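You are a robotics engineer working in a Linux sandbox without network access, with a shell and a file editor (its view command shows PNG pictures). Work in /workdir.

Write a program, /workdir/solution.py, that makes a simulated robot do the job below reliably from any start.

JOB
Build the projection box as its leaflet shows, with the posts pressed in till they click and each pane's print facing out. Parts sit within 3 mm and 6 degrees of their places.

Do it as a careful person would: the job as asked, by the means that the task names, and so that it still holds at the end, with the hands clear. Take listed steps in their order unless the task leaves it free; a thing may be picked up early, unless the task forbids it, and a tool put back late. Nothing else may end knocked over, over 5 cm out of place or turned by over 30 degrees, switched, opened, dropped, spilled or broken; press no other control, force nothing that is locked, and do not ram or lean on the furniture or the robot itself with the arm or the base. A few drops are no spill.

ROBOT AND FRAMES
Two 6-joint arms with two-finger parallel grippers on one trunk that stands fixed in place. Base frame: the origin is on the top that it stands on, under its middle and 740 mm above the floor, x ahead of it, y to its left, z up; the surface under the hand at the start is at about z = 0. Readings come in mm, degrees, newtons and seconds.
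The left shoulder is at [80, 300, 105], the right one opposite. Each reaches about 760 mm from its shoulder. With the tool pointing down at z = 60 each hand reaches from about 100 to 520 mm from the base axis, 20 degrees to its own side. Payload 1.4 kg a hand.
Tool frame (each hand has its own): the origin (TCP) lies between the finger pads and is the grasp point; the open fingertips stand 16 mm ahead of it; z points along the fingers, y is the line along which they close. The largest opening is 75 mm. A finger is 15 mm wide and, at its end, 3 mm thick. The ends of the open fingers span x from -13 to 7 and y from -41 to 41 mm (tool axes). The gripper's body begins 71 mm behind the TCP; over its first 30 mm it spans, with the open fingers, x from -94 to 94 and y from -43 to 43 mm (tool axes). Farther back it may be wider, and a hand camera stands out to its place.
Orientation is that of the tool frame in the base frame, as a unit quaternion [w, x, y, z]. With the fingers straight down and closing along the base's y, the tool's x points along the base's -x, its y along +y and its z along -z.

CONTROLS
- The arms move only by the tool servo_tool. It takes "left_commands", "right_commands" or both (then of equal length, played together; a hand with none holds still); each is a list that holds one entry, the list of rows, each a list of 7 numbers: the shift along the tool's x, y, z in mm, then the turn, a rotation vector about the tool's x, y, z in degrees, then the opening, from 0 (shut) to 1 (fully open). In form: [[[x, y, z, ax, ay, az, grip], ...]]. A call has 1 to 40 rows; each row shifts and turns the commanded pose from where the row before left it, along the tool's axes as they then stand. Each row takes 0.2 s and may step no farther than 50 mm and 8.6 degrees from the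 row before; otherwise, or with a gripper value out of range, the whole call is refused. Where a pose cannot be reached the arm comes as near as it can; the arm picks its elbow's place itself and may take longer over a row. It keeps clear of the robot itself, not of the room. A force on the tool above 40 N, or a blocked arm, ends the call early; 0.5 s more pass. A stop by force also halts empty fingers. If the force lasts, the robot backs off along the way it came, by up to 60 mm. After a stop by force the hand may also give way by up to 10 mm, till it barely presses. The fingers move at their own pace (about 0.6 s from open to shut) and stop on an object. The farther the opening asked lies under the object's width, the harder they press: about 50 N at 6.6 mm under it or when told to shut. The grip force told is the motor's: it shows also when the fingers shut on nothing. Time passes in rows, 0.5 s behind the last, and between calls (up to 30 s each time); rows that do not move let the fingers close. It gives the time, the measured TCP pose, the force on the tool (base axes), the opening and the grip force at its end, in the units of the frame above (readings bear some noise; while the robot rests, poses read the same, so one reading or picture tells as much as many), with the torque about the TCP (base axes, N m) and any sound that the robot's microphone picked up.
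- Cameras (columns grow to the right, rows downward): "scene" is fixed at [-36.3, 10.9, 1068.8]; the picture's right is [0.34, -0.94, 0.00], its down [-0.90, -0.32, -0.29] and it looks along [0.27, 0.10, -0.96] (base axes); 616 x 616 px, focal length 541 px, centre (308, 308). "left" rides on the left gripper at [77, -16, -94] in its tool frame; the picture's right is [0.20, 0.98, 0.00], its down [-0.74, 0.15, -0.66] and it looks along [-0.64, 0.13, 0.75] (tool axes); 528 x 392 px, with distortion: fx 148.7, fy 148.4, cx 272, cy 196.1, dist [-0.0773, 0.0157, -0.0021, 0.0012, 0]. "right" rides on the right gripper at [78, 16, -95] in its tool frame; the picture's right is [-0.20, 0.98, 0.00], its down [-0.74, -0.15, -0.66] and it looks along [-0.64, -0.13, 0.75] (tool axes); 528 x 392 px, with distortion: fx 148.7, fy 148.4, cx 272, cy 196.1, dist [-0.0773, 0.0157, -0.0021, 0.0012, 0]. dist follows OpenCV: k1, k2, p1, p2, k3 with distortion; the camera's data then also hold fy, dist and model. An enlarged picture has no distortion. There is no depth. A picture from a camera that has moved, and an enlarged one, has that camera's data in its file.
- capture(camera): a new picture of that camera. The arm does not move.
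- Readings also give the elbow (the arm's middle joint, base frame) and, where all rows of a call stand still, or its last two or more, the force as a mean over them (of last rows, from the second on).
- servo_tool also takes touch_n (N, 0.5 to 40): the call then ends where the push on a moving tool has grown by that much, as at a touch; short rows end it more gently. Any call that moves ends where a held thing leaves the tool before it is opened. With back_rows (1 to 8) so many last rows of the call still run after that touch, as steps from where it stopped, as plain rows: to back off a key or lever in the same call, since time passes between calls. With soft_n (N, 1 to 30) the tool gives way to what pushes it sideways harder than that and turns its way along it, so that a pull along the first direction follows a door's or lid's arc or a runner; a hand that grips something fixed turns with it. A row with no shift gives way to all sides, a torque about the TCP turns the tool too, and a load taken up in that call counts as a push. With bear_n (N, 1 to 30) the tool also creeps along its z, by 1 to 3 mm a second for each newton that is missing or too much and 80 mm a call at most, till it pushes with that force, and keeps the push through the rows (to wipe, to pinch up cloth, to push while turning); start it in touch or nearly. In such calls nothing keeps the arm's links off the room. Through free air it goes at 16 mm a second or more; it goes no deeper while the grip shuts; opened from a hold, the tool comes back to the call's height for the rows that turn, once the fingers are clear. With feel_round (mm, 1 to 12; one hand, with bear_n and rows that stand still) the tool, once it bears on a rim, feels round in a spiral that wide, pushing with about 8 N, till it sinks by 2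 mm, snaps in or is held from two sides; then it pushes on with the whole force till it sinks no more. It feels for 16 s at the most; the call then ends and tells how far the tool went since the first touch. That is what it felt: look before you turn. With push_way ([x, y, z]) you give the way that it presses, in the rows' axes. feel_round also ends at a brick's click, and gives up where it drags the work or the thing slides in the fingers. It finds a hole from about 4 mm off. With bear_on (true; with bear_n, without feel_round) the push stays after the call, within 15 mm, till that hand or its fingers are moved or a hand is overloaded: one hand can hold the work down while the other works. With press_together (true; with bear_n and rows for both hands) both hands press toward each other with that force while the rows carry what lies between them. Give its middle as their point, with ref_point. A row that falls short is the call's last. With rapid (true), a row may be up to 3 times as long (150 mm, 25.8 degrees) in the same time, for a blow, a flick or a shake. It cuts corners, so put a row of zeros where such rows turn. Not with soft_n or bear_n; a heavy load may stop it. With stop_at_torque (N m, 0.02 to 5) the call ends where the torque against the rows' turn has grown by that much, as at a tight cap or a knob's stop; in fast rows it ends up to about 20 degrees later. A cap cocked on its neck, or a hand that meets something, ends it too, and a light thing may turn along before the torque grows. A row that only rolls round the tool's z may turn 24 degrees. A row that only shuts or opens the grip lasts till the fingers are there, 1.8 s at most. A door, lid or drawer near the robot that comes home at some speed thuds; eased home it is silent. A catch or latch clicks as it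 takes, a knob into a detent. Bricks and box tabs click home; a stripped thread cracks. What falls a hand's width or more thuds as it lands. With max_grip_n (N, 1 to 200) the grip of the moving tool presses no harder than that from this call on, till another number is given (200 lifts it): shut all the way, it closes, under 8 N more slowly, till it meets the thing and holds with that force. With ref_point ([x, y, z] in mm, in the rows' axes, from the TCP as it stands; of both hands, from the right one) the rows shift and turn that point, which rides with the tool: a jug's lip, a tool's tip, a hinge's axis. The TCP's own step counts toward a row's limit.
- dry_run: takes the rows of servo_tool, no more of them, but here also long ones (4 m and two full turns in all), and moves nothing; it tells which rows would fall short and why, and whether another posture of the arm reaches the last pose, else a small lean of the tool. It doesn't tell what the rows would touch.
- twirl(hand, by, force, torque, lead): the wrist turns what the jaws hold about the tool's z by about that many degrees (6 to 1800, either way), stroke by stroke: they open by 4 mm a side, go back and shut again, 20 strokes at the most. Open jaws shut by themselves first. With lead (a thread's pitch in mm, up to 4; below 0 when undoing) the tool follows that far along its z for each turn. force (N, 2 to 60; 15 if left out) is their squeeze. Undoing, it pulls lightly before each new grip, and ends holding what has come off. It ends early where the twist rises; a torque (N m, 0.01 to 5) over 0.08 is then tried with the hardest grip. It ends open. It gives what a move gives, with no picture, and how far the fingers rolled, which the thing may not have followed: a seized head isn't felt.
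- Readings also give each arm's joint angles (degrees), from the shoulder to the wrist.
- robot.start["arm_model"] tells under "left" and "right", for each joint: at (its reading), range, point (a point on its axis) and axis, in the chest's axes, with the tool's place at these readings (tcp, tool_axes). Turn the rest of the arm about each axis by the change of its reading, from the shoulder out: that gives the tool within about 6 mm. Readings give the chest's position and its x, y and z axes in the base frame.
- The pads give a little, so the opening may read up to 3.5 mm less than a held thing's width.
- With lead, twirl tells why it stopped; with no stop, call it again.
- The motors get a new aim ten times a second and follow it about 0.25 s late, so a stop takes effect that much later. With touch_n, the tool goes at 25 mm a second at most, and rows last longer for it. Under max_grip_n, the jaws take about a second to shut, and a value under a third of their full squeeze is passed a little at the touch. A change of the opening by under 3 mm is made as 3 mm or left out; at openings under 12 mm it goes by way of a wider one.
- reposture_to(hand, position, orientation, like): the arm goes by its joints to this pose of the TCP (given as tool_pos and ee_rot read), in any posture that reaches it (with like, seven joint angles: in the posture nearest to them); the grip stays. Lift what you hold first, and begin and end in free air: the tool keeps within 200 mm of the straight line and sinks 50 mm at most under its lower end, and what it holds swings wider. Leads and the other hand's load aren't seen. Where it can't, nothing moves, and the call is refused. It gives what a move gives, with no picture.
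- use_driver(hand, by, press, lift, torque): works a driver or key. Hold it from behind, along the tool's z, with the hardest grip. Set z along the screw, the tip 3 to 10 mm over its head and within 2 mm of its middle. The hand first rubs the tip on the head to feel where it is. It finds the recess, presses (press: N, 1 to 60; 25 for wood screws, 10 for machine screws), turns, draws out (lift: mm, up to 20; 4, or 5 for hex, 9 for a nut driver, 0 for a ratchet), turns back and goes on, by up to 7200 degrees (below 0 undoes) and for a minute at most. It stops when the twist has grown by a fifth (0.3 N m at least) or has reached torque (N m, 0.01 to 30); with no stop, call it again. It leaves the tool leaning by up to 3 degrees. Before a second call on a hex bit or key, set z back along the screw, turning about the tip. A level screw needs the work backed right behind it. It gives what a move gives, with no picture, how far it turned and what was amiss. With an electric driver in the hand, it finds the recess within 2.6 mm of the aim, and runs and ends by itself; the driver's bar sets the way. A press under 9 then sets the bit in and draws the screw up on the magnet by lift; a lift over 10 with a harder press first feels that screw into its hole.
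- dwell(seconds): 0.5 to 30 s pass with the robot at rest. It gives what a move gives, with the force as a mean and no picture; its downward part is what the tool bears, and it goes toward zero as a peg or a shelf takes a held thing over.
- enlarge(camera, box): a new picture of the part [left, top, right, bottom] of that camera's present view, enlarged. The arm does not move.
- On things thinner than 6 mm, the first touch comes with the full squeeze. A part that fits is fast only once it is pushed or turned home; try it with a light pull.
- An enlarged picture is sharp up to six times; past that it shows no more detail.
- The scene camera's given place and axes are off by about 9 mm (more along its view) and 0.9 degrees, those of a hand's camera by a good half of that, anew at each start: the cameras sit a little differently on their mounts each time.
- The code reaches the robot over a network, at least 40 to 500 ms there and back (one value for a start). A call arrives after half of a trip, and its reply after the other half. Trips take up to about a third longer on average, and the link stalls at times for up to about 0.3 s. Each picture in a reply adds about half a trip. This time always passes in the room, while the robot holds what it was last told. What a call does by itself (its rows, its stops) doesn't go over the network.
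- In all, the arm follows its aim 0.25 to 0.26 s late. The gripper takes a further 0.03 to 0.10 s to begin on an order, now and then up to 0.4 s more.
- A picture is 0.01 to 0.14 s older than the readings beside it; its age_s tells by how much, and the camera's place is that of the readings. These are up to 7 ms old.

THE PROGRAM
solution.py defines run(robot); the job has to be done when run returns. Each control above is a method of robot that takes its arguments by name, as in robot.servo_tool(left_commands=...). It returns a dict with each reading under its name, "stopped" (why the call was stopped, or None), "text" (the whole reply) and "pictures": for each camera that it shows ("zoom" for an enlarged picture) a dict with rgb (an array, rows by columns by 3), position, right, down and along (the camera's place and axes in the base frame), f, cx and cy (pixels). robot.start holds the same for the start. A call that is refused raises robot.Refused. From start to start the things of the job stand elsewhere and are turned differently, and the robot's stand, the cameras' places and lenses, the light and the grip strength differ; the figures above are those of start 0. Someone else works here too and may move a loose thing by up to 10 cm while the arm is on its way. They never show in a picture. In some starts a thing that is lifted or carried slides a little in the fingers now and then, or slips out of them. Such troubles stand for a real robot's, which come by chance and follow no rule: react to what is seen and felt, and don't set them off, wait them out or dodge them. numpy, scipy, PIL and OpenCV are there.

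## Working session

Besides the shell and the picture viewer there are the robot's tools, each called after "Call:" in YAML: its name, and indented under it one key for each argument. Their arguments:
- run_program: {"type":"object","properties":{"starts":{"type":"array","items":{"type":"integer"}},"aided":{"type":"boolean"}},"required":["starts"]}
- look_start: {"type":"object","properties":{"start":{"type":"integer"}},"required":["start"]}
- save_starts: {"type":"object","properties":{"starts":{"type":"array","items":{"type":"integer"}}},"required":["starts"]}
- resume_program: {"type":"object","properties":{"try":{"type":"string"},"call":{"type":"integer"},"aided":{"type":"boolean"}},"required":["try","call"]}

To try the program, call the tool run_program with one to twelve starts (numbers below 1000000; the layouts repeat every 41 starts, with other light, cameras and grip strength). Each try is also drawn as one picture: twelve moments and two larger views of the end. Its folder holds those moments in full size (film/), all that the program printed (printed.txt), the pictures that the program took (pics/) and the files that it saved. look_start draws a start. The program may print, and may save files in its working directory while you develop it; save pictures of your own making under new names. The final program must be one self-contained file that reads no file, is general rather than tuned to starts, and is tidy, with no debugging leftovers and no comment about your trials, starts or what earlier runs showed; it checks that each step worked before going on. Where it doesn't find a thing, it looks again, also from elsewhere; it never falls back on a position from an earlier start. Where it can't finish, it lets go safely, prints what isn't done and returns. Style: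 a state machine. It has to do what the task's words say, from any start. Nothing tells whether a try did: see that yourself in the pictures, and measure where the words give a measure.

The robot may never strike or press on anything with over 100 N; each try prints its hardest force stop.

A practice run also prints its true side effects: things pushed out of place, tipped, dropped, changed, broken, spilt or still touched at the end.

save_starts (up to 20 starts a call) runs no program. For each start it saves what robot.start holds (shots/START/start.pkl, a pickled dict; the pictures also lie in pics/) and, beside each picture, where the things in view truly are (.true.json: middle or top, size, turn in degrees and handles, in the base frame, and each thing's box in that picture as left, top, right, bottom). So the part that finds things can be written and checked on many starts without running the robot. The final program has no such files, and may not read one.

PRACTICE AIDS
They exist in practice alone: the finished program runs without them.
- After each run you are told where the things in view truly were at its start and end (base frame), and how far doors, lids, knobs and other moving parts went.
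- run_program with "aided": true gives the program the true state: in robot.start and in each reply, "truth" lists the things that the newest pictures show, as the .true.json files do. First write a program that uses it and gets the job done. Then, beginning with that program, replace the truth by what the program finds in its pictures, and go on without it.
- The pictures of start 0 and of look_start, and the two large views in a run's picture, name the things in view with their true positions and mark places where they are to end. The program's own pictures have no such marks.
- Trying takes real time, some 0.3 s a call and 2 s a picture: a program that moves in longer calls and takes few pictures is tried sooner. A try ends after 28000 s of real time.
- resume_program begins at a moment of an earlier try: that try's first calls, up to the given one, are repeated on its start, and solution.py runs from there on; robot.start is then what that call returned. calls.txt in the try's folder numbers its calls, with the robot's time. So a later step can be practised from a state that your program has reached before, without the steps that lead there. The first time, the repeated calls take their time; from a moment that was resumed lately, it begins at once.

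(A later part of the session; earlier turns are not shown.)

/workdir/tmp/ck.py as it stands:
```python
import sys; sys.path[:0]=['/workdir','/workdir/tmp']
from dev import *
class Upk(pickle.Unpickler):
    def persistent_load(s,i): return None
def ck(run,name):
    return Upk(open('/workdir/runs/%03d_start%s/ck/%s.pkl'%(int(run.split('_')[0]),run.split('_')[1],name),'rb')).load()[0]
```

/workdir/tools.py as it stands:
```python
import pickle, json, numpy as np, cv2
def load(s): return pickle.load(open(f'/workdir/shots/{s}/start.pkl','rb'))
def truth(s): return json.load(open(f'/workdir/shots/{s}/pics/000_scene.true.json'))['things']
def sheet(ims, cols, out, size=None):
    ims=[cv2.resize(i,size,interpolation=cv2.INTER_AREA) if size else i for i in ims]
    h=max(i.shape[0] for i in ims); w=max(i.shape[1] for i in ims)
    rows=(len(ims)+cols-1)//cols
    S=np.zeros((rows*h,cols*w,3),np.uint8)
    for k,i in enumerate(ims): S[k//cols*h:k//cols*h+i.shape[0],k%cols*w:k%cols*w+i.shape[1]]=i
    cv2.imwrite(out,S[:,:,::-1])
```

```bash
cd /workdir && cat src/c_kinematics.py | sed -n 1,128p; cat src/h_plan.py; grep -h "text \[" runs/04[356]_*/log.txt runs/050_*/log.txt | sed 's/.*text //' | sed 's/[0-9.]\+/N/g' | sort | uniq -c | sort -rn | head -20; grep -A1 -h "heard: snap" runs/04[356]_*/log.txt runs/050_*/log.txt | grep -v heard | awk '{print $3,$5}' | sort | uniq -c
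```

```text
# ----------------------------------------------------------------------------- the arms' kinematics

SIDES = {"left": 1, "right": -1}
LIMITS = np.array([[-148, 173], [-88, 118], [2, 175], [-88, 88], [2, 178], [-118, 118]], float)
UPPER_ARM, FOREARM, WRIST, HAND = np.array([[0, 0, 264], [245, 0, 60], [0, 0, -74], [44, 0, 166.3]])
SHOULDER = 20 * EX


def foot_of(side):
    return np.array([60.0, 300.0 * side, 105.0])


def chain(side, q, stretch=np.zeros(4)):
    """The tool's pose and the places of shoulder, elbow, wrist and the wrist's centre, for (a stack of) joint angles."""
    def link(R, v, more=0.0):
        return (R @ v) * (1 + np.asarray(more)[..., None] / norm(v))

    q = np.moveaxis(np.asarray(q, float), -1, 0)
    stretch = np.moveaxis(stretch, -1, 0)
    R1 = about(2, -side * q[0])
    R4 = R1 @ about(1, q[1] + q[2] + q[3] - 180)
    R = R4 @ about(0, side * (q[4] - 90)) @ about(2, side * q[5]) @ DOWN
    shoulder = foot_of(side) + link(R1, SHOULDER)
    elbow = shoulder + link(R1 @ about(1, q[1]), UPPER_ARM, stretch[0])
    wrist = elbow + link(R1 @ about(1, q[1] + q[2] - 90), FOREARM, stretch[1])
    centre = wrist + link(R4, WRIST, stretch[2])
    return pose(centre + link(R, HAND, stretch[3]), R), np.stack([shoulder, elbow, wrist, centre], -2)


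def forward(side, q):
    return chain(side, q)[0]


def inverse(side, T):
    """Joint angles with the elbow up for (a stack of) tool poses; NaN where out of reach."""
    R = T[..., :3, :3]
    centre = T[..., :3, 3] - R @ HAND - foot_of(side)
    swing = np.arctan2(centre[..., 1], centre[..., 0]) / DEG
    M = about(2, -swing) @ R @ DOWN
    sway = np.arcsin(np.clip(-M[..., 1, 2], -1, 1)) / DEG
    pitch = np.arctan2(M[..., 0, 2], M[..., 2, 2])
    roll = np.arctan2(M[..., 1, 0], M[..., 1, 1]) / DEG
    x = norm(centre[..., :2]) - SHOULDER[0] - WRIST[2] * np.sin(pitch)
    z = centre[..., 2] - WRIST[2] * np.cos(pitch)
    a, b = norm(UPPER_ARM), norm(FOREARM)
    cosine = (x * x + z * z - a * a - b * b) / (2 * a * b)
    bend = np.arccos(np.where(abs(cosine) <= 1, cosine, np.nan))
    lean = (np.arctan2(x, z) - np.arctan2(b * np.sin(bend), a + b * cosine)) / DEG
    elbow = (bend + np.arctan2(FOREARM[2], FOREARM[0])) / DEG
    return np.stack([-side * swing, lean, elbow, wrap(pitch / DEG - lean - elbow + 180), 90 + side * sway, side * roll], -1)


def room(q):
    """Degrees to the nearest joint limit."""
    return np.nan_to_num(np.minimum(q - LIMITS[:, 0], LIMITS[:, 1] - q).min(-1), nan=-999)


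def jacobian(side, q):
    """The tool's twist, in its own frame, per degree of each joint."""
    return twist(inv(forward(side, q)) @ forward(side, q + 0.01 * np.eye(6))).T / 0.01


def gravity(side, q):
    """The torques (N m) that the arm's own weight puts on its joints, roughly."""
    T, points = chain(side, q)
    shoulder, elbow, wrist, centre = np.moveaxis(points, -2, 0)
    masses = [((shoulder + elbow) / 2, 1.3), ((elbow + wrist) / 2, 1.0), ((wrist + centre) / 2, 0.4),
              (centre + T[..., :3, :3] @ (10, 0, 60), 0.9)]
    across = about(2, -side * q[..., 0])[..., 1]
    axes = [(shoulder, across, 0), (elbow, across, 1), (wrist, across, 2),
            (centre, side * np.cross(across, unit(wrist - centre)), 3), (centre, -side * T[..., :3, 2], 3)]
    torques = [sum((np.cross(c - p, -0.00981 * m * EZ) * axis).sum(-1) for c, m in masses[k:]) for p, axis, k in axes]
    return np.stack([0 * torques[0]] + torques, -1)


class Calibration:
    """Learns from sightings of the base where the hands and their cameras truly are for given readings."""

    # Per arm: joint zeros, sag per N m, backlash, gear error, the foot's pose, the camera's mount, link lengths.
    MEAN = np.r_[np.zeros(6), 0, 0.08, 0.08, 0.35, 0.5, 0.3, -0.17, -0.06, -0.02, -0.03, -0.06, -0.07, np.zeros(22)]
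    SIGMA = np.r_[2.5, 1.5, 1.5, 3.5, 2.5, 4.0, 0.01, 0.06, 0.12, 0.15, 0.4, 0.6, np.full(6, 0.05), np.full(6, 0.3),
                  2, 2, 2, 0.4, 0.8, 0.5, 4, 4, 8, 0.4, 0.4, 0.4, 1.5, 1.5, 1.0, 1.0]
    N = len(MEAN)

    def __init__(self, mounts):
        self.mounts = mounts
        self.forget()

    def forget(self):
        self.values = {side: self.MEAN.copy() for side in self.mounts}
        self.covs = {side: np.diag(self.SIGMA ** 2) for side in self.mounts}
        self.sightings = []
        self.places = []

    def tool(self, side, q, push=0.0, values=None):
        """The true tool pose for readings q; push is the way in which each motor last drove."""
        v = self.values[side] if values is None else values
        q = np.asarray(q, float)
        true = q + v[..., :6] + v[..., 6:12] * gravity(side, q) + v[..., 12:18] * push \
            + v[..., 18:24] * (q - (0, 0, 90, 45, 90, 0)) / 60
        foot = pose(foot_of(side))
        return foot @ step(v[..., 24:30]) @ inv(foot) @ chain(side, true, v[..., 36:])[0]

    def mount(self, side, values=None):
        return self.mounts[side] @ step((self.values[side] if values is None else values)[..., 30:36])

    def readings(self, side, T, push=0.0, rounds=3):
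        """The readings at which the tool is truly at T."""
        wanted = inverse(side, T)
        q = wanted - self.values[side][:6]
        for _ in range(rounds):
            good = np.isfinite(q).all(-1, keepdims=True)
            q = np.where(good, q + wanted - inverse(side, self.tool(side, np.where(good, q, 90.0), push)), np.nan)
        return q

    def _cameras(self, side, q, push):
        """The camera's poses, and their twists per parameter."""
        values = self.values[side] + np.r_[np.zeros((1, self.N)), np.diag(self.SIGMA) * 1e-3]
        C = self.tool(side, q[:, None], push[:, None], values) @ self.mount(side, values)
        J = twist((inv(C[:, :1]) @ C[:, 1:]).reshape(-1, 4, 4)).reshape(len(q), self.N, 6)
        return C[:, 0], np.swapaxes(J, 1, 2) / (self.SIGMA * 1e-3)

    def doubt(self, side, q):
        """Covariance of the camera's pose, in its own frame."""
        J = self._cameras(side, q[None], np.zeros((1, 6)))[1][0]
        return J @ self.covs[side] @ J.T + carry(spread(0.8, 0.25), inv(self.mounts[side]))


# ----------------------------------------------------------------------------- choosing grasps and hand-overs

HAND_OVER_COST = 2.5


class Plan:
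    """The hands and grasps by which a part passes from where it is to its seat; the meetings are its poses at the hand-overs."""

    def __init__(self, thing, cost, holds, meetings, turn, spare):
        self.thing, self.cost, self.holds, self.meetings, self.turn, self.spare = thing, cost, holds, meetings, turn, spare


class Planner:
    """Finds the cheapest chain of grasps for a part; a hand-over is worked out only once it lies on the best chain."""

    def __init__(self, cell, thing, daring=0.0):
        self.cell, self.thing, self.shape, self.daring = cell, thing, thing.shape, daring
        self.boxes, self.spare = cell.boxes([thing]), APPROACH / (1 + 0.7 * daring)
        self.meetings, self.pools = {}, {}

    def space(self, arm, width, other=np.zeros((0, 4)), floor=0.0, load=np.zeros((0, 4))):
        return Space(arm.side, self.cell.calibration, self.boxes, other, min(width, OPENING), load, floor)

    def rate(self, arm, tools, spare, floor, daring, other=np.zeros((0, 4))):
        """The cost of each grasp for which the tool has to pass through these poses, and the postures."""
        shape = self.shape
        q = arm.readings(np.stack(tools, 1))
        gaps = np.full(len(q), -999.0)
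        for width in np.unique(shape.widths):
            some = (room(q).min(1) > 0) & (shape.widths == width)
            if some.any():
                gaps[some] = np.minimum(*(self.space(arm, w, other, floor).clearance(q[some]).min(1) for w in (width, width + spare)))
        costs = tightness(room(q).min(1) + 2 * daring, 5, 4) + tightness(gaps + 2 * daring, 1.5, 4)
        return costs + shape.costs + self.thing.grudges[arm.side], q

    def pick_costs(self, arm):
        shape, T, other = self.shape, self.thing.T, self.cell.other(arm)
        tools = [raised(T, h) @ shape.grasps for h in (0, self.thing.lift)]
        tools += [T @ shape.grasps @ backed((shape.ways + STAND_OFF) * f) for f in (0.5, 1)]
        lowest = apply(T, shape.corners)[:, 2].min()
        floor = np.clip(lowest - 4, min(lowest, 0), 8)
        parked = self.cell.spheres(other, PARK[other.side], OPENING, False) + (0, 0, 0, 15)
        costs = self.rate(arm, tools, self.spare, floor, self.daring, parked)[0]
        return np.where((shape.bearings > 0) & (tools[0][:, 2, 2] > -0.85), np.inf, costs)

    def seat_costs(self, arm, seat, grasps):
        """The costs of mounting the part by each grasp, and the best of the part's like turns for each.
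        More is dared with the grasp that the hand has now, since it never is quite the one that was planned."""
        costs, daring = [], self.daring + (np.arange(len(grasps)) == arm.grasp) * (arm.load is self.thing)
        for turn in self.shape.turns:
            T = self.cell.calibration.base() @ seat.T @ turn
            tools = [raised(T, h) @ grasps for h in (0, seat.depth / 2, seat.depth + RISE)]
            cost, q = self.rate(arm, tools + [moved(tools[0], self.shape.rises[:, None] * EZ)], RELEASE, 0.0, daring)
            cost += 0.012 * np.arccos(np.clip(-grasps[:, 2, 2], -1, 1)) / DEG
            some = np.isfinite(cost)
            if some.any():
                aims = pressing(arm.side, q[some, 0], inv(grasps[some])[:, :3, 3], seat.forces[-1])
                hand = placed(hand_spheres(arm.side, 20), forward(arm.side, aims))
                gaps = np.minimum(own_gap(link_spheres(arm.side, aims), hand), (self.cell.stand.distance(hand[..., :3]) - hand[..., 3]).min(-1) + 15)
                cramped = tightness(room(aims) + daring[some], 1, 2) + tightness(gaps + 2 * daring[some], 7, 5)
                cost[some] += cramped if seat.clicks else np.minimum(cramped, 4) / 2
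            costs.append(cost)
        return np.min(costs, 0), np.argmin(costs, 0)

    def pass_costs(self, giver, grasps):
        """A first guess of the cost of a hand-over from each grasp to each other one."""
        shape, count = self.shape, len(grasps)
        hands = [np.array([placed(hand_spheres(side, w + RELEASE)[::1], G) for G, w in zip(all_grasps, shape.widths)])
                 for side, all_grasps in ((giver.side, grasps), (-giver.side, shape.grasps))]
        facing = grasps[:, :3, 2] @ shape.grasps[:, :3, 2].T
        gaps = np.zeros((count, count))
        for k, row in enumerate(facing < 0.65):
            if row.any():
                gaps[k, row] = gap_between(hands[1][row], hands[0][k])
        gaps[:, shape.bearings > 0] = 0
        return HAND_OVER_COST + tightness(gaps, 6, 6) + 0.8 * abs(facing + 0.3) + shape.costs + self.thing.grudges[-giver.side]

    def meeting(self, giver, G, k):
        """The cost of passing the part from the giver's grasp G to the other hand's grasp k, and the part's pose for it."""
        taker, shape, calibration = self.cell.other(giver), self.shape, self.cell.calibration
        if giver.side not in self.pools:
            q = RANDOM.uniform((0, -45, 25, -75, 15, -105), (100, 50, 160, 75, 165, 105), (60000, 6))
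            near = abs(forward(giver.side, q)[:, :3, 3] - (330, 0, 300)) < (110, 190, 100)
            q = q[near.all(1)][:5000]
            self.pools[giver.side] = q, calibration.tool(giver.side, q)
        q, tools = self.pools[giver.side]
        across = inv(G) @ shape.grasps[k]
        rough = room(inverse(taker.side, tools @ across) - calibration.values[taker.side][:6])
        best = np.argsort(-np.minimum(rough, room(q)))[:12]
        best = best[rough[best] > 5]
        ways = np.array([0, 0.5, 1])
        coming = taker.readings((tools[best] @ across)[:, None] @ backed(ways * (shape.ways[k] + STAND_OFF)))
        leaving = giver.readings(tools[best][:, None] @ backed(ways * 50))
        costs = tightness(np.minimum(room(coming), room(leaving)).min(1), 4, 5)
        width = min(shape.widths[k] + APPROACH, OPENING)
        for n in np.flatnonzero(np.isfinite(costs)):
            T = tools[best[n]] @ inv(G)
            held = self.cell.spheres(giver, leaving[n, 0], 20, False), self.cell.spheres(taker, coming[n, 0], width, False)
            close = min(self.space(taker, width, held[0]).clearance(coming[n]).min(), self.space(giver, 30, held[1]).clearance(leaving[n]).min())
            wide = min(self.space(taker, width, floor=120).clearance(coming[n]).min(), self.space(giver, 30, floor=120).clearance(leaving[n]).min(),
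                       self.boxes.distance(apply(T, shape.corners)).min())
            costs[n] += tightness(close, 5, 6) + tightness(wide, 22, 10)
        if not np.isfinite(costs).any():
            return np.inf, None
        return costs.min(), tools[best[costs.argmin()]] @ inv(G)

    def plan(self, seat, limit=np.inf):
        """The best plan that costs less than the limit, or None."""
        cell, shape = self.cell, self.shape
        holder = next((arm for arm in cell.arms if arm.load is self.thing), None)
        grasps = [shape.grasps.copy() for _ in cell.arms]
        starts = [np.full(len(shape.grasps), np.inf) if holder else self.pick_costs(arm) for arm in cell.arms]
        if holder:
            grasps[cell.arms.index(holder)][holder.grasp] = inv(holder.hold)
            starts[cell.arms.index(holder)][holder.grasp] = 0.0
        ends, turns = zip(*(self.seat_costs(arm, seat, G) for arm, G in zip(cell.arms, grasps)))
        passes = None
        for _ in range(500):
            cost, holds = self.cheapest(starts, passes, ends)
            if passes is None and min(cost, limit) > np.min(starts) + np.min(ends) + HAND_OVER_COST:
                passes = [self.pass_costs(arm, G) for arm, G in zip(cell.arms, grasps)]
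                continue
            if not cost < limit:
                return None
            links = [(a, i, k) for (a, i), (_, k) in zip(holds, holds[1:])]
            fresh = [link for link in links if link not in self.meetings]
            if not fresh:
                a, k = holds[-1]
                return Plan(self.thing, cost, [(cell.arms[a], k) for a, k in holds],
                            [self.meetings[link][1] for link in links], shape.turns[turns[a][k]], self.spare)
            for a, i, k in fresh:
                self.meetings[a, i, k] = self.meeting(cell.arms[a], grasps[a][i], k)
                passes[a][i, k] += max(self.meetings[a, i, k][0] - 1.5, 0)
        return None

    @staticmethod
    def cheapest(starts, passes, ends):
        """The cheapest chain of (arm, grasp) with at most three hand-overs."""
        best = np.inf, []
        for first in (0, 1):
            arm, costs, trail = first, starts[first], []
            for _ in range(4 if passes else 1):
                k = int((costs + ends[arm]).argmin())
                if costs[k] + ends[arm][k] < best[0]:
                    holds = [(arm, k)]
                    for before in trail[::-1]:
                        holds.insert(0, (1 - holds[0][0], int(before[holds[0][1]])))
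                    best = costs[k] + ends[arm][k], holds
                if passes:
                    table = costs[:, None] + passes[arm]
                    trail.append(table.argmin(0))
                    arm, costs = 1 - arm, table.min(0)
        return best
    161 ['heard: snap']
      3 ['stopped in row N (right hand): the held thing left the tool; the commanded pose is now the measured one']
      3 ['stopped in row N (left hand): the held thing left the tool; the commanded pose is now the measured one']
      1 ['heard: thud', 'stopped in row N (left hand): the held thing left the tool; the commanded pose is now the measured one']
      1 ["right hand out of reach, approached as far as the arm can: row N (row N: the arm would meet the robot's body; short by N mm and N degrees)"]
      1 ["left hand out of reach, approached as far as the arm can: row N (row N: the arm would meet the robot's body; short by N mm and N degrees)"]
    160  
      1 lower [
      1 lower [-0.1
      1 lower [0.1
      1 lower [1.6
      5 press 10
    117 press 17
     35 press 24
```

```bash
cd /workdir && grep -v "nudge" runs/050_start300/log.txt | awk '$1>=466 && $1<=600' | cut -c1-170 | head -130
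```

```text
466 1018.2   fit175 sight l blue pane share 0.96 n 357 moved [ 3.  -1.  -0.5 -0.1  0.7 -0.4] d 291 2.3s
466 1018.2   sight true error (0 0 0, 0 0)
467 1018.2   plan blue pane ([('l', 28, 39), ('r', 147, 150), ('l', 57, 29)], 7.5)
467 1018.2 STATE pick (real 1935 s)
470 1025.7   fit176 sight l blue pane share 0.83 n 144 moved [ 0.1 -0.   0.4 -0.   0.1  0.2] d 222 0.5s
470 1025.7   sight true error (0 0 0, 0 0)
478 1037.4   fingers left 0.0 6.1 [-0.  1.  0.]
480 1040.7   fit177 in_hand l blue pane share 0.92 n 190 moved [-0.3  0.1 -0.1 -0.   0.5 -0.1] d 161 2.6s
480 1040.7 STATE carry (real 1955 s)
480 1040.7   plan blue pane ([('l', 28, 39), ('r', 169, 150), ('l', 57, 29)], 7.4)
480 1040.7 STATE pass_on (real 1957 s)
481 1045.5    text ['stopped in row 8 (left hand): the held thing left the tool; the commanded pose is now the measured one']
482 1046.3 PRINT Setback in the state 'pass_on': stopped in row 8 (left hand): the held thing left the tool; the commanded pose is now the measured one
482 1046.3 TROUBLE drive:130 < follow:156 < swing:172 < go:156 < travel:165 < hand_over:134 < pass_on:153 < step:30 Trouble
482 1046.3 STATE recover (real 1964 s)
483 1048.4 STATE search (real 1965 s)
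484 1048.4 SHIFT blue pane [-19.   0. -32.] -6 tilt 105
485 1048.4   fit178 spot s blue pane share 0.43 n 404 moved [  39.6  -56.5  -26.    -1.2 -109.1 -138. ] d 1539 7.2s
486 1048.4   fit179 spot s blue pane share 0.94 n 233 moved [  8.5 -16.4   2.   -7.5  23.6 177.7] d 1550 4.6s
486 1048.4   fit180 spot s blue pane share 0.94 n 233 moved [-0.   0.1 -0.   0.1  0.  -0. ] d 1550 1.6s
486 1048.4  spot scene blue pane 0.90 (0 -6 -19, 0 0)
486 1048.4 STATE choose (real 1983 s)
486 1048.4   plan blue pane None
486 1048.4   plan blue pane None
486 1048.4   plan blue pane None
486 1048.4 STATE survey (real 1985 s)
491 1065.5   fit181 sight r blue pane share 0.72 n 215 moved [-6.4 17.9  6.2  2.4 -1.6 -4. ] d 219 1.5s
491 1065.5   sight true error (-1 3 -5, -5 2)
493 1065.5   fit182 spot r blue pane share 0.66 n 291 moved [ -16.1   25.6   -1.4   -0.5   14.1 -163. ] d 305 4.6s
493 1065.5   fit183 spot r blue pane share 0.65 n 290 moved [ 0.6 -0.6 -0.5  0.4 -0.2  0.3] d 306 2.8s
494 1065.5   fit184 spot r blue pane share 0.60 n 309 moved [  5.9 -26.1   7.5  -4.3  30.7 171. ] d 221 4.5s
495 1065.5   fit185 spot r blue pane share 0.42 n 261 moved [ -9.8 -17.2  -2.2  -2.8   9.4 -14.2] d 305 5.5s
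496 1065.5   fit186 spot r blue pane share 0.57 n 234 moved [-5.1  4.7  6.8 13.4  6.5  2.6] d 259 4.0s
496 1065.5  spot right blue pane 0.61 (-85 31 -37, -169 -24)BAD
500 1079.2   fit187 sight r blue pane share 0.90 n 238 moved [ 2.5  1.3 -5.4 -3.3  1.2  2. ] d 244 3.2s
500 1079.2   sight true error (1 0 0, -1 0)
501 1079.2   plan blue pane ([('r', 6, 90), ('l', 131, 29)], 7.5)
501 1079.2 STATE locate (real 2039 s)
504 1084.5   fit188 sight r blue pane share 0.88 n 272 moved [ 0.   0.3 -0.7  0.5 -0.1 -0.3] d 250 1.2s
504 1084.5   sight true error (2 0 0, -2 0)
505 1084.5   plan blue pane ([('r', 6, 90), ('l', 131, 29)], 7.5)
505 1084.5 STATE pick (real 2046 s)
508 1089.2   fit189 sight r blue pane share 0.75 n 289 moved [-0.1  0.   0.4 -0.5  0.1 -0.4] d 194 1.5s
508 1089.2   sight true error (1 0 0, -2 0)
516 1101.5   press right 4.0 [234.9 -88.2  26.3] [-1.  2. 12.] True
518 1104.6   fingers right 0.0 0.0 [-1. -0.  4.]
519 1106.5   fingers right 44.0 43.5 [1. 1. 5.]
520 1108.7 PRINT Setback in the state 'pick': the fingers did not get the blue pane
520 1108.7 TROUBLE grip:98 < pick:140 < step:30 Trouble
520 1108.7 STATE recover (real 2068 s)
522 1112.4   fingers left 14.0 13.9 [ 0.  0. -0.]
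522 1112.4 STATE search (real 2070 s)
522 1112.4 STATE choose (real 2070 s)
522 1112.4   plan blue pane ([('l', 7, 90), ('r', 178, 150), ('l', 57, 29)], 9.4)
522 1112.4 STATE locate (real 2073 s)
527 1125.2 SHIFT blue pane [ 2. -2.  0.] 1 tilt 105
527 1125.2 SHIFT green pane [ 2. -2.  0.] 1 tilt 2
527 1125.2 SHIFT parts board [ 3. -2.  0.] 1 tilt 0
527 1125.2   fit190 sight l blue pane share 0.84 n 219 moved [ 1.3 -0.6 -0.8  0.4  0.9  1.4] d 245 2.3s
527 1125.2   sight true error (0 0 0, 0 0)
529 1125.2   fit191 spot l blue pane share 0.38 n 277 moved [  10.8   -7.5    2.9   11.2   -9.5 -172.4] d 237 4.4s
530 1125.2   fit192 spot l blue pane share 0.85 n 278 moved [-16.1  31.1   7.1  14.7   5.6  -1.7] d 245 3.8s
530 1125.2   fit193 spot l blue pane share 0.85 n 278 moved [-0.1  0.1 -0.  -0.1 -0.  -0.1] d 244 1.8s
530 1125.2  spot left blue pane 0.81 (-6 -1 0, -1 0)
531 1125.2   plan blue pane ([('l', 7, 90), ('r', 178, 150), ('l', 57, 29)], 9.6)
531 1125.2 STATE pick (real 2101 s)
534 1134.8   fit194 sight l blue pane share 0.82 n 260 moved [ 0.4 -0.4  0.2  0.  -0.1  0.3] d 209 1.7s
534 1134.8   sight true error (0 0 -1, 0 0)
542 1147.4   press left 4.0 [235.1 -85.6  23. ] [ 0. -3. 10.] True
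544 1150.7   fingers left 0.0 0.0 [-1.  1.  2.]
545 1152.3   fingers left 44.0 43.8 [ 1. -0.  2.]
546 1154.9 PRINT Setback in the state 'pick': the fingers did not get the blue pane
546 1154.9 TROUBLE grip:98 < pick:140 < step:30 Trouble
546 1154.9 STATE recover (real 2124 s)
547 1157.1 STATE search (real 2125 s)
547 1157.1 STATE choose (real 2125 s)
547 1157.1   plan blue pane ([('r', 6, 90), ('l', 131, 29)], 10.2)
547 1157.1 STATE locate (real 2127 s)
552 1170.3 SHIFT blue pane [-5.  3.  0.] 6 tilt 106
552 1170.3 SHIFT green pane [-7.  2.  0.] 0 tilt 3
552 1170.3 SHIFT parts board [-7.  1.  0.] 0 tilt 0
552 1170.3   fit195 sight r blue pane share 0.94 n 262 moved [-7.6  2.9  4.3  0.5  5.5 -0.7] d 252 0.6s
552 1170.3   sight true error (1 0 0, 0 0)
554 1170.3   fit196 spot r blue pane share 0.93 n 311 moved [  -1.6  -32.4    9.6   -5.9  -24.4 -178. ] d 252 1.2s
554 1170.3   fit197 spot r blue pane share 0.94 n 311 moved [ 0.   0.1  0.   0.  -0.   0. ] d 252 1.6s
554 1170.3  spot right blue pane 0.90 (-5 -1 0, -1 0)
555 1170.3   plan blue pane ([('r', 6, 90), ('l', 131, 29)], 10.4)
555 1170.3 STATE pick (real 2145 s)
558 1177.6   fit198 sight r blue pane share 0.74 n 286 moved [ 0.7 -0.5  0.  -0.7 -0.1 -0.4] d 193 2.3s
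558 1177.6   sight true error (1 -1 0, -1 -1)
566 1190.1   press right 4.0 [226.1 -90.3  25.9] [-1.  1. 12.] True
568 1193.1   fingers right 0.0 0.0 [-1. -0.  3.]
569 1194.9   fingers right 44.0 43.8 [1. 0. 3.]
570 1197.3 PRINT Setback in the state 'pick': the fingers did not get the blue pane
570 1197.3 TROUBLE grip:98 < pick:140 < step:30 Trouble
570 1197.3 STATE recover (real 2169 s)
571 1199.5 STATE search (real 2170 s)
571 1199.5 STATE choose (real 2170 s)
571 1199.5   plan blue pane ([('l', 9, 90), ('r', 156, 150), ('l', 57, 29)], 11.2)
571 1199.5 STATE locate (real 2170 s)
576 1212.7 SHIFT blue pane [-2. -2.  0.] 0 tilt 106
576 1212.7   fit199 sight l blue pane share 0.86 n 258 moved [ 1.6 -0.1  3.3  0.6  0.4  0.9] d 244 1.9s
576 1212.7   sight true error (0 0 -1, 0 0)
577 1212.7   plan blue pane ([('l', 9, 90), ('r', 156, 150), ('l', 57, 29)], 11.0)
577 1212.7 STATE pick (real 2185 s)
580 1217.9   fit200 sight l blue pane share 0.82 n 276 moved [ 0.6 -3.6 -0.1 -0.7 -0.1  3.1] d 200 1.1s
580 1217.9   sight true error (1 -1 -4, 3 -1)
590 1232.2   press left 4.0 [ 224.2 -113.6   23.2] [-0. -2.  9.] True
592 1235.3   fingers left 0.0 0.0 [-0.  1.  2.]
593 1236.7   fingers left 44.0 43.8 [ 1. -3.  3.]
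594 1238.9 PRINT Setback in the state 'pick': the fingers did not get the blue pane
594 1238.9 TROUBLE grip:98 < pick:140 < step:30 Trouble
594 1238.9 STATE recover (real 2208 s)
595 1241.0 STATE search (real 2209 s)
595 1241.0 STATE choose (real 2209 s)
595 1241.0   plan blue pane ([('l', 11, 90), ('r', 156, 150), ('l', 57, 29)], 10.8)
595 1241.0 STATE locate (real 2212 s)
598 1245.5 SHIFT blue pane [-6.  1.  0.] 0 tilt 106
598 1245.5 SHIFT green pane [-7.  0.  0.] 0 tilt 4
598 1245.5 SHIFT parts board [-7.  0.  0.] 0 tilt 0
598 1245.5   fit201 sight l blue pane share 0.75 n 303 moved [-1.5  6.1  6.7  0.9  0.1 -2.9] d 205 0.8s
598 1245.5   sight true error (0 0 -1, 0 0)
600 1245.5   fit202 spot l blue pane share 0.73 n 263 moved [   5.4  -31.9    1.1   -5.5  -24.6 -177.3] d 205 2.6s
600 1245.5   fit203 spot l blue pane share 0.73 n 263 moved [-0.2  0.5 -0.   0.2  0.1 -0.1] d 204 2.0s
```

```bash
cd /workdir && cat tmp/fs.py; python tmp/fs.py 50_300 187 188 189 190 194 195
```

```text
import sys,cv2,glob,numpy as np
sys.path.insert(0,'/workdir')
from tools import sheet
r,s=sys.argv[1].split('_'); d='/workdir/runs/%03d_start%s'%(int(r),s); ims=[]
for k in sys.argv[2:]:
    im=cv2.imread(d+'/fits/%03d.jpg'%int(k.rstrip('ab')))[:,:,::-1]
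    parts=[im[:,i:i+792] for i in range(0,im.shape[1],792)]
    ims+=parts[:1] if k.endswith('a') else parts[-1:] if k.endswith('b') else parts
sheet(ims,2 if len(ims)<=4 else 3,'/workdir/tmp/v.png',(720,535) if len(ims)<=4 else (528,392))
```

View /workdir/tmp/v.png

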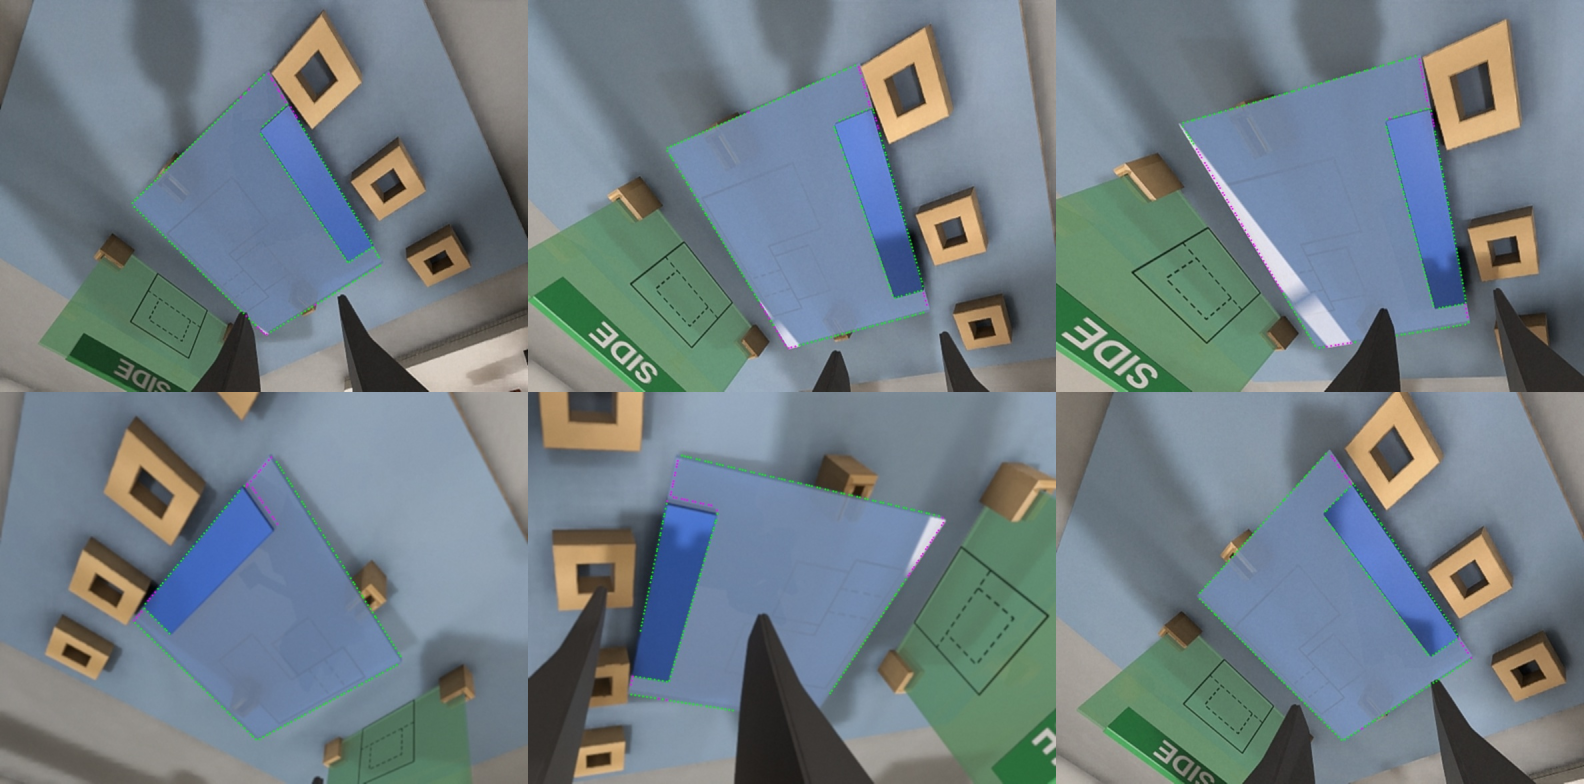

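```bash
cd /workdir && cat tmp/p_drop.py; cat tmp/t5.py; for s in 5 6 8 15; do grep -E "SHIFT (blue|green)|TROUBLE|PRINT" runs/044_start$s/log.txt | cut -c1-140 | head -8; echo; done; grep -n "held thing left" -B3 -A12 runs/04[356]_*/log.txt | grep -E "held thing left.*PRINT|PRINT|SHIFT|in_hand" | cut -c1-190
```

```text
import __main__
def _install(job,cell,which,share):
    old=Job.carry
    def carry(self):
        t=self.plan.thing; arm=self.holder
        if t.name in which and not getattr(t,'dropped',0):
            t.dropped=1; T=cell.place_of(t); B=cell.calibration.base()
            for f in (share,share*.7,share*.4,0):
                G=moved(T,np.r_[(B[:2,3]-T[:2,3])*f,50],RANDOM.normal(size=3)*12)
                try: cell.travel(arm,arm.readings(G@inv(arm.hold))); break
                except Trouble: pass
            log('DROP at',cell.place_of(t)[:3,3].round())
            arm.fingers(arm.width+12); arm.fingers(0.0)
        return old(self)
    Job.carry=carry
from ck import *
job=ck(sys.argv[1],sys.argv[2]); cell=job.cell; th=job.parts_for(job.seat)[0]; shape=th.shape; T=th.T
print(apply(T,shape.middle).round(),T[:3,2].round(2),cell.calibration.places[-1], 'in base', apply(inv(cell.calibration.base())@T,shape.middle).round())
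P=Planner(cell,th,2.0)
for arm in cell.arms:
    c=P.pick_costs(arm); print(arm.name,np.flatnonzero(np.isfinite(c)),c[np.isfinite(c)].round(1))
    tools=[raised(T,h)@shape.grasps for h in (0,th.lift)]+[T@shape.grasps@backed((shape.ways+STAND_OFF)*f) for f in (.5,1)]
    q=arm.readings(np.stack(tools,1)); r=room(q).min(1); rows=[]
    for k in np.flatnonzero(r>0):
        raw=hand_spheres(arm.side,shape.widths[k]+P.spare); out=[]; worst=99
        hand=placed(raw,np.stack(tools,1)[k]); L=link_spheres(arm.side,q[k])
        for name,b in [(t.name,t.shape.solid.at(U)) for t,U in cell.standing([th])]+[('stand',cell.stand),('fence',cell.fence())]:
            d=(b.distance(hand[...,:3])-hand[...,3]).min(0)
            if d.min()<3: out.append('%s %d %s'%(name,d.min(),raw[d.argmin()].round().astype(int))); worst=min(worst,d.min())
        low=(hand[...,2]-hand[...,3]).min(0); own=own_gap(L,hand).min()
        worst=min(worst,own,low[:TIPS].min(),low[TIPS:].min()-CLUTTER)
        rows.append((worst,k,'w%d pitch %d room %d own %d tips %d body %d'%(shape.widths[k],np.arccos(-tools[0][k,2,2])/DEG,r[k],own,low[:TIPS].min(),low[TIPS:].min()),out))
    for row in sorted(rows,reverse=True)[:6]: print('  ',round(row[0]),*row[1:])
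 51  136.1 PRINT Setback in the state 'calibrate': the base is not where it was
 51  136.1 TROUBLE calibrate:94 < step:30 Lost
124  330.2 PRINT Setback in the state 'carry': the green pane has left the fingers
124  330.2 TROUBLE drive:134 < fingers:213 < new:48 < carry:13 < step:30 Trouble
127  335.8 SHIFT green pane [ 64. 137. -49.] -84 tilt 83

 71  178.4 PRINT Setback in the state 'carry': the blue pane has left the fingers
 71  178.4 TROUBLE drive:134 < fingers:213 < new:48 < carry:13 < step:30 Trouble
 73  180.5 SHIFT blue pane [-101.  192.  -36.] -6 tilt 94
 99  225.3 PRINT Setback in the state 'pick': stopped in row 11 (right hand): the held thing left the tool; the commanded pose is now the me
 99  225.3 TROUBLE drive:130 < follow:156 < glide:180 < lift:96 < pick:141 < step:30 Trouble
103  233.1 SHIFT blue pane [ 3. -9. -2.] 1 tilt 93

 51  118.6 PRINT Setback in the state 'calibrate': the base is not where it was
 51  118.6 TROUBLE calibrate:94 < step:30 Lost
114  258.5 PRINT Setback in the state 'carry': the blue pane has left the fingers
114  258.5 TROUBLE drive:134 < fingers:213 < new:48 < carry:13 < step:30 Trouble
116  260.6 SHIFT blue pane [ 11. 110. -39.] -30 tilt 86

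 52  134.7 PRINT Setback in the state 'calibrate': the base is not where it was
 52  134.7 TROUBLE calibrate:94 < step:30 Lost
123  310.1 PRINT Setback in the state 'carry': the green pane has left the fingers
123  310.1 TROUBLE drive:134 < fingers:213 < new:48 < carry:13 < step:30 Trouble
125  312.2 SHIFT green pane [ 23.   4. -32.] -1 tilt 106
138  328.5 PRINT Setback in the state 'survey': no way to bring the green pane to its place
138  328.5 TROUBLE make_plan:63 < survey:121 < step:30 Trouble
149  344.5 PRINT Setback in the state 'survey': no way to bring the green pane to its place

runs/043_start30/log.txt:111:104  247.9 PRINT Setback in the state 'present': stopped in row 10 (right hand): the held thing left the tool; the commanded pose is now the measured one
runs/043_start30/log.txt-115-106  250.0 SHIFT orange step block [ 44. -18.   0.] -17 tilt 0
runs/043_start31/log.txt:235:205  539.6 PRINT Setback in the state 'pass_on': stopped in row 31 (right hand): the held thing left the tool; the commanded pose is now the measured one
runs/045_start20/log.txt:421:357  801.0 PRINT Setback in the state 'present': stopped in row 7 (left hand): the held thing left the tool; the commanded pose is now the measured one
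runs/045_start20/log.txt-425-359  803.1 SHIFT blue pane [ 5. -1.  0.] 0 tilt 4
runs/045_start4/log.txt:123:126  334.2 PRINT Setback in the state 'pick': stopped in row 13 (left hand): the held thing left the tool; the commanded pose is now the measured one
runs/046_start26/log.txt:294:254  630.1 PRINT Setback in the state 'present': stopped in row 9 (left hand): the held thing left the tool; the commanded pose is now the measured one
```

```bash
cd /workdir && grep -v "nudge" runs/050_start305/log.txt | awk '$1>=520' | grep -E "gauge|align |peck|coax|back_off|STATE (present|carry|pass|press|rel|recov)|plan|hover|arrive|press|over_base|SHIFT" | cut -c1-170 | head -120
```

```text
524 1318.0   fit198 over_base r top share 0.92 n 583 moved [ 2.6  0.9  0.5 -0.3 -0.3 -0. ] d 241 2.6s
524 1318.0   over_base right [ 1.7  1.8 53.4] [-1.3 -0.2 -0. ] sig [1.3 1.1 0.7 0.3 0.3 0.3]
524 1318.0   gauge  gaps [ 1.7  1.8 53.4] rot [-1.3 -0.2 -0. ] F [ 0.  0. -1.] w 55.4
526 1340.8   hover  gaps [ 0.3 -0.2 24.3] rot [ 0.5 -0.3 -0. ] F [ 1. -1. -1.] w 55.4
526 1340.8 STATE align (real 2559 s)
528 1340.8   fit200 over_base r top share 0.89 n 553 moved [-0.3  1.1  1.   0.4  0.1 -0.1] d 253 5.7s
528 1340.8   over_base right [ 0.   0.9 25.3] [ 1.  -0.2 -0.1] sig [1.4 1.1 0.8 0.3 0.3 0.3]
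528 1340.8   gauge  gaps [ 0.   0.9 25.3] rot [ 1.  -0.2 -0.1] F [ 1. -1. -1.] w 55.4
531 1356.6   align True gaps [ 0.1 -0.2 16.2] rot [-0.8  0.1 -0.1] F [ 1.  0. -0.] w 55.4
531 1356.6   align    landing [[0.1, 0.5], [0.2, 0.4], [0.1, 0.4], [0.2, 0.3]]
533 1356.6   fit202 over_base r top share 0.88 n 518 moved [ 0.2 -0.5 -0.1  0.  -0.1 -0. ] d 258 5.3s
533 1356.6   over_base right [ 0.3 -0.7 16.1] [-0.8 -0.  -0.1] sig [1.4 1.1 0.9 0.3 0.3 0.3]
533 1356.6   gauge  gaps [ 0.3 -0.7 16.1] rot [-0.8 -0.  -0.1] F [ 1.  0. -0.] w 55.4
535 1370.6   align True gaps [-0.4 -0.8 17.1] rot [-0.5 -0.  -0.1] F [ 1. -1.  0.] w 55.4
535 1370.6   align    landing [[-0.3, 0.0], [-0.2, -0.0], [-0.3, -0.1], [-0.2, -0.1]]
536 1372.4   peck False gaps [ 0.4 -0.5 14.8] rot [-1.3  0.1 -0.2] F [-5.  4.  4.] w 55.4
537 1374.3   press left 3.0 [277.  130.2 132.9] [0. 0. 9.] False
537 1374.3   coax False gaps [ 0.5 -0.5 14.9] rot [-1.2  0.2 -0.2] F [0. 0. 9.] w 55.4
537 1374.3 STATE back_off (real 2662 s)
540 1378.4   back_off  gaps [ 0.7 -0.6 16.2] rot [-1.1  0.1 -0.2] F [ 1.  0. -0.] w 55.4
540 1378.4 STATE align (real 2668 s)
542 1378.4   fit204 over_base r top share 0.87 n 517 moved [-0.7  0.2 -0.1  0.1  0.2  0.1] d 258 4.3s
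542 1378.4   over_base right [-0.  -0.4 16.1] [-0.9  0.2 -0.1] sig [1.4 1.1 1.  0.3 0.3 0.3]
542 1378.4   gauge  gaps [-0.  -0.4 16.1] rot [-0.9  0.2 -0.1] F [ 1.  0. -0.] w 55.4
542 1378.4   align True gaps [-0.  -0.4 16.1] rot [-0.9  0.2 -0.1] F [ 1.  0. -0.] w 55.4
542 1378.4   align    landing [[-0.0, 0.3], [0.1, 0.3], [-0.0, 0.2], [0.1, 0.1]]
543 1392.5   peck False gaps [-0.2 -0.2 14.7] rot [-1.4  0.3 -0. ] F [-4.  3.  4.] w 55.4
544 1394.4   press left 3.0 [277.7 131.2 132.9] [-0.  0.  7.] False
544 1394.4   coax False gaps [-0.7 -0.1 14.9] rot [-1.3  0.4 -0. ] F [-0.  0.  7.] w 55.4
544 1394.4 STATE back_off (real 2719 s)
547 1398.6   back_off  gaps [ 0.1 -0.1 15.8] rot [-1.2  0.2 -0.1] F [ 1.  0. -1.] w 55.4
552 1405.8   fit207 over_base r top share 0.92 n 621 moved [ 0.  -2.  -1.   0.2  0.3 -0.2] d 275 3.7s
552 1405.8   over_base right [ 0.1 -2.1 14.8] [-1.   0.5 -0.3] sig [1.8 0.3 1.  0.3 0.3 0.3]
552 1405.8   gauge  gaps [ 0.1 -2.1 14.8] rot [-1.   0.5 -0.3] F [ 1.  0. -1.] w 55.4
552 1405.8 STATE align (real 2777 s)
554 1405.8   fit209 over_base r top share 0.93 n 617 moved [ 0.  0. -0.  0.  0. -0.] d 275 5.8s
554 1405.8   over_base right [ 0.2 -2.1 14.8] [-1.   0.5 -0.3] sig [1.8 0.3 1.  0.3 0.3 0.3]
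554 1405.8   gauge  gaps [ 0.2 -2.1 14.8] rot [-1.   0.5 -0.3] F [ 1.  0. -1.] w 55.4
560 1437.5   align True gaps [-0.2 -1.7 18. ] rot [-0.1  0.6 -0.2] F [ 1. -0. -0.] w 55.4
560 1437.5   align    landing [[-0.3, 0.4], [0.1, 0.4], [-0.3, 0.1], [0.0, 0.0]]
561 1439.3   peck False gaps [ 0.1 -1.1 13.6] rot [-0.9  0.7 -0.1] F [-3.  3.  3.] w 55.4
562 1441.1   press left 3.0 [276.6 130.7 131.6] [-1.  1.  6.] False
562 1441.1   coax False gaps [ 0.  -1.1 13.6] rot [-0.9  0.8 -0.1] F [-1.  1.  6.] w 55.4
562 1441.1 STATE back_off (real 2846 s)
565 1445.3   back_off  gaps [ 0.1 -1.1 15.6] rot [-0.6  0.6 -0.1] F [-0.  0. -0.] w 55.4
565 1445.3 STATE align (real 2851 s)
567 1445.3   fit211 over_base r top share 0.94 n 617 moved [ 0.2 -0.  -0.1  0.2 -0.1 -0. ] d 275 5.2s
567 1445.3   over_base right [ 0.3 -1.2 15.5] [-0.5  0.5 -0.1] sig [1.8 0.3 0.9 0.3 0.3 0.3]
567 1445.3   gauge  gaps [ 0.3 -1.2 15.5] rot [-0.5  0.5 -0.1] F [-0.  0. -0.] w 55.4
570 1459.9   align True gaps [-0.1 -0.5 17.8] rot [ 0.2  0.1 -0. ] F [-1.  1. -2.] w 55.4
570 1459.9   align    landing [[-0.5, -0.4], [-0.5, -0.4], [-0.5, -0.4], [-0.5, -0.4]]
572 1459.9   fit213 over_base r top share 0.93 n 624 moved [ 1.3 -0.6  0.3 -0.1 -0.1 -0.2] d 273 5.3s
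572 1459.9   over_base right [ 1.3 -1.1 18.1] [ 0.1  0.1 -0.2] sig [1.8 0.3 0.9 0.3 0.3 0.3]
572 1459.9   gauge  gaps [ 1.3 -1.1 18.1] rot [ 0.1  0.1 -0.2] F [-1.  1. -2.] w 55.4
573 1471.4   align True gaps [ 0.9  0.2 18.2] rot [ 0.4  0.3 -0.1] F [-1. -0. -1.] w 55.4
573 1471.4   align    landing [[0.3, 0.5], [0.6, 0.5], [0.3, 0.2], [0.6, 0.2]]
575 1471.4   fit215 over_base r top share 0.94 n 616 moved [-0.7 -0.  -0.2 -0.   0.1  0.1] d 274 1.2s
575 1471.4   over_base right [ 0.2  0.2 18. ] [ 0.4  0.4 -0.1] sig [1.8 0.3 0.9 0.3 0.3 0.3]
575 1471.4   gauge  gaps [ 0.2  0.2 18. ] rot [ 0.4  0.4 -0.1] F [-1. -0. -1.] w 55.4
577 1483.8   align True gaps [ 0.4  0.1 17.8] rot [ 0.4  0.4 -0.1] F [-1.  1. -2.] w 55.4
577 1483.8   align    landing [[-0.2, 0.3], [0.0, 0.3], [-0.2, 0.0], [0.0, 0.0]]
578 1485.9   peck False gaps [ 0.5  0.6 13.3] rot [-0.6  0.6 -0.2] F [-3.  4.  3.] w 55.4
579 1487.7   press left 3.0 [277.8 129.9 131.3] [-1.  1.  6.] False
579 1487.7   coax False gaps [ 0.5  0.3 13.3] rot [-0.6  0.7 -0.2] F [-1.  1.  6.] w 55.4
579 1487.7 STATE back_off (real 2949 s)
582 1491.9   back_off  gaps [ 0.8  0.2 15.8] rot [-0.3  0.5 -0.2] F [-0.  0. -1.] w 55.4
582 1491.9 STATE align (real 2955 s)
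584 1491.9   fit217 over_base r top share 0.93 n 611 moved [-0.8  0.6 -0.   0.2 -0.   0.2] d 275 4.0s
584 1491.9   over_base right [ 0.1  0.9 15.7] [-0.1  0.5 -0. ] sig [1.8 0.3 0.9 0.3 0.3 0.3]
584 1491.9   gauge  gaps [ 0.1  0.9 15.7] rot [-0.1  0.5 -0. ] F [-0.  0. -1.] w 55.4
587 1506.1   align True gaps [-1.4 -0.7 18.6] rot [0.1 0.3 0.2] F [-0. -0. -1.] w 55.4
587 1506.1   align    landing [[0.0, 0.2], [-0.4, 0.2], [0.0, 0.6], [-0.4, 0.6]]
589 1506.1   fit219 over_base r top share 0.94 n 622 moved [ 1.2 -0.6 -0.1 -0.1 -0.  -0.2] d 274 1.5s
589 1506.1   over_base right [-0.1 -1.3 18.5] [ 0.   0.3 -0.1] sig [1.8 0.3 0.9 0.3 0.3 0.3]
589 1506.1   gauge  gaps [-0.1 -1.3 18.5] rot [ 0.   0.3 -0.1] F [-0. -0. -1.] w 55.4
590 1518.1   align True gaps [-0.9 -1.1 18.3] rot [ 0.   0.5 -0. ] F [-1.  0. -2.] w 55.4
590 1518.1   align    landing [[0.3, 0.1], [0.3, 0.0], [0.2, -0.0], [0.3, -0.0]]
591 1520.0   peck False gaps [-0.  -0.9 13.3] rot [-0.9  0.6 -0.1] F [-4.  3.  4.] w 55.4
592 1521.8   press left 3.0 [276.5 130.7 131.4] [-0.  1.  6.] False
592 1521.8   coax False gaps [ 0.  -1.2 13.4] rot [-0.9  0.7 -0.2] F [-0.  1.  6.] w 55.4
592 1521.8 STATE back_off (real 3016 s)
595 1526.0   back_off  gaps [ 0.3 -1.1 14.4] rot [-0.9  0.6 -0.2] F [ 0.  1. -1.] w 55.4
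595 1526.0 PRINT Setback in the state 'back_off': the top does not go in
595 1526.0 TROUBLE back_off:190 < step:30 Trouble
595 1526.0 STATE recover (real 3021 s)
598 1530.8 STATE carry (real 3030 s)
598 1530.8   plan top ([('l', 39, 9)], 3.4)
598 1530.8 STATE present (real 3030 s)
601 1536.6   arrive True gaps [-2.   0.1 56.6] rot [-0.1  0.2  0.3] F [ 1. -0.  1.] w 55.4
606 1544.8   fit225 over_base r top share 0.91 n 616 moved [ 2.2 -0.8 -0.1 -0.1  0.2 -0.3] d 264 1.8s
606 1544.8   over_base right [ 0.2 -0.7 56.5] [-0.2  0.3 -0.1] sig [1.7 0.4 0.9 0.3 0.3 0.3]
606 1544.8   gauge  gaps [ 0.2 -0.7 56.5] rot [-0.2  0.3 -0.1] F [ 1. -0.  1.] w 55.4
608 1563.9   hover  gaps [ 1.4  0.5 24. ] rot [ 0.6  0.  -0.2] F [ 0. -1. -2.] w 55.4
608 1563.9 STATE align (real 3078 s)
610 1563.9   fit227 over_base r top share 0.94 n 648 moved [-0.7  0.9  1.   0.3 -0.1  0.2] d 278 1.1s
610 1563.9   over_base right [ 0.8  1.4 25. ] [ 0.8 -0.1 -0.1] sig [1.7 0.4 1.1 0.3 0.3 0.3]
610 1563.9   gauge  gaps [ 0.8  1.4 25. ] rot [ 0.8 -0.1 -0.1] F [ 0. -1. -2.] w 55.4
613 1578.8   align True gaps [-0.1 -0.5 17.8] rot [-0.2  0.2 -0. ] F [ 1. -1.  1.] w 55.4
613 1578.8   align    landing [[0.1, 0.4], [0.1, 0.4], [0.1, 0.4], [0.1, 0.4]]
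615 1578.8   fit229 over_base r top share 0.92 n 642 moved [-0.1 -0.3 -0.1 -0.   0.   0. ] d 283 1.4s
615 1578.8   over_base right [-0.2 -0.8 17.8] [-0.2  0.2  0. ] sig [1.7 0.4 1.1 0.3 0.3 0.3]
615 1578.8   gauge  gaps [-0.2 -0.8 17.8] rot [-0.2  0.2  0. ] F [ 1. -1.  1.] w 55.4
615 1578.8   align True gaps [-0.2 -0.8 17.8] rot [-0.2  0.2  0. ] F [ 1. -1.  1.] w 55.4
615 1578.8   align    landing [[-0.0, 0.1], [-0.1, 0.1], [-0.0, 0.1], [-0.1, 0.1]]
616 1590.0   peck False gaps [ 0.2 -0.7 14. ] rot [-1.   0.4 -0. ] F [-3.  4.  4.] w 55.4
617 1591.9   press left 3.0 [276.7 130.3 132.1] [-0.  0.  7.] False
617 1591.9   coax False gaps [ 0.3 -0.9 14.1] rot [-1.1  0.5 -0.1] F [-0.  0.  7.] w 55.4
617 1591.9 STATE back_off (real 3125 s)
620 1596.0   back_off  gaps [ 0.  -1.4 16.9] rot [-0.6  0.3 -0. ] F [-0.  0.  0.] w 55.4
620 1596.0 STATE align (real 3131 s)
622 1596.0   fit231 over_base r top share 0.92 n 638 moved [-0.6  0.7  0.1  0.2  0.1  0.1] d 284 2.5s
622 1596.0   over_base right [-0.6 -0.7 16.9] [-0.4  0.4  0.1] sig [1.7 0.4 1.1 0.3 0.3 0.3]
622 1596.0   gauge  gaps [-0.6 -0.7 16.9] rot [-0.4  0.4  0.1] F [-0.  0.  0.] w 55.4
625 1610.1   align True gaps [-0.1 -0.9 18. ] rot [-0.2  0.2 -0. ] F [-0.  0. -1.] w 55.4
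625 1610.1   align    landing [[0.1, 0.0], [0.1, -0.0], [0.1, -0.0], [0.1, -0.1]]
626 1612.0   peck False gaps [ 0.1 -0.5 14.2] rot [-0.9  0.5 -0.1] F [-4.  2.  3.] w 55.4
627 1613.8   press left 3.0 [277.4 130.6 132.4] [ 0. -0.  8.] False
627 1613.8   coax False gaps [-0.2 -0.4 14.4] rot [-0.8  0.6 -0.1] F [ 0. -0.  8.] w 55.4
627 1613.8 STATE back_off (real 3159 s)
630 1617.9   back_off  gaps [ 0.  -0.4 15.9] rot [-0.6  0.4 -0.1] F [ 0. -0. -1.] w 55.4
```

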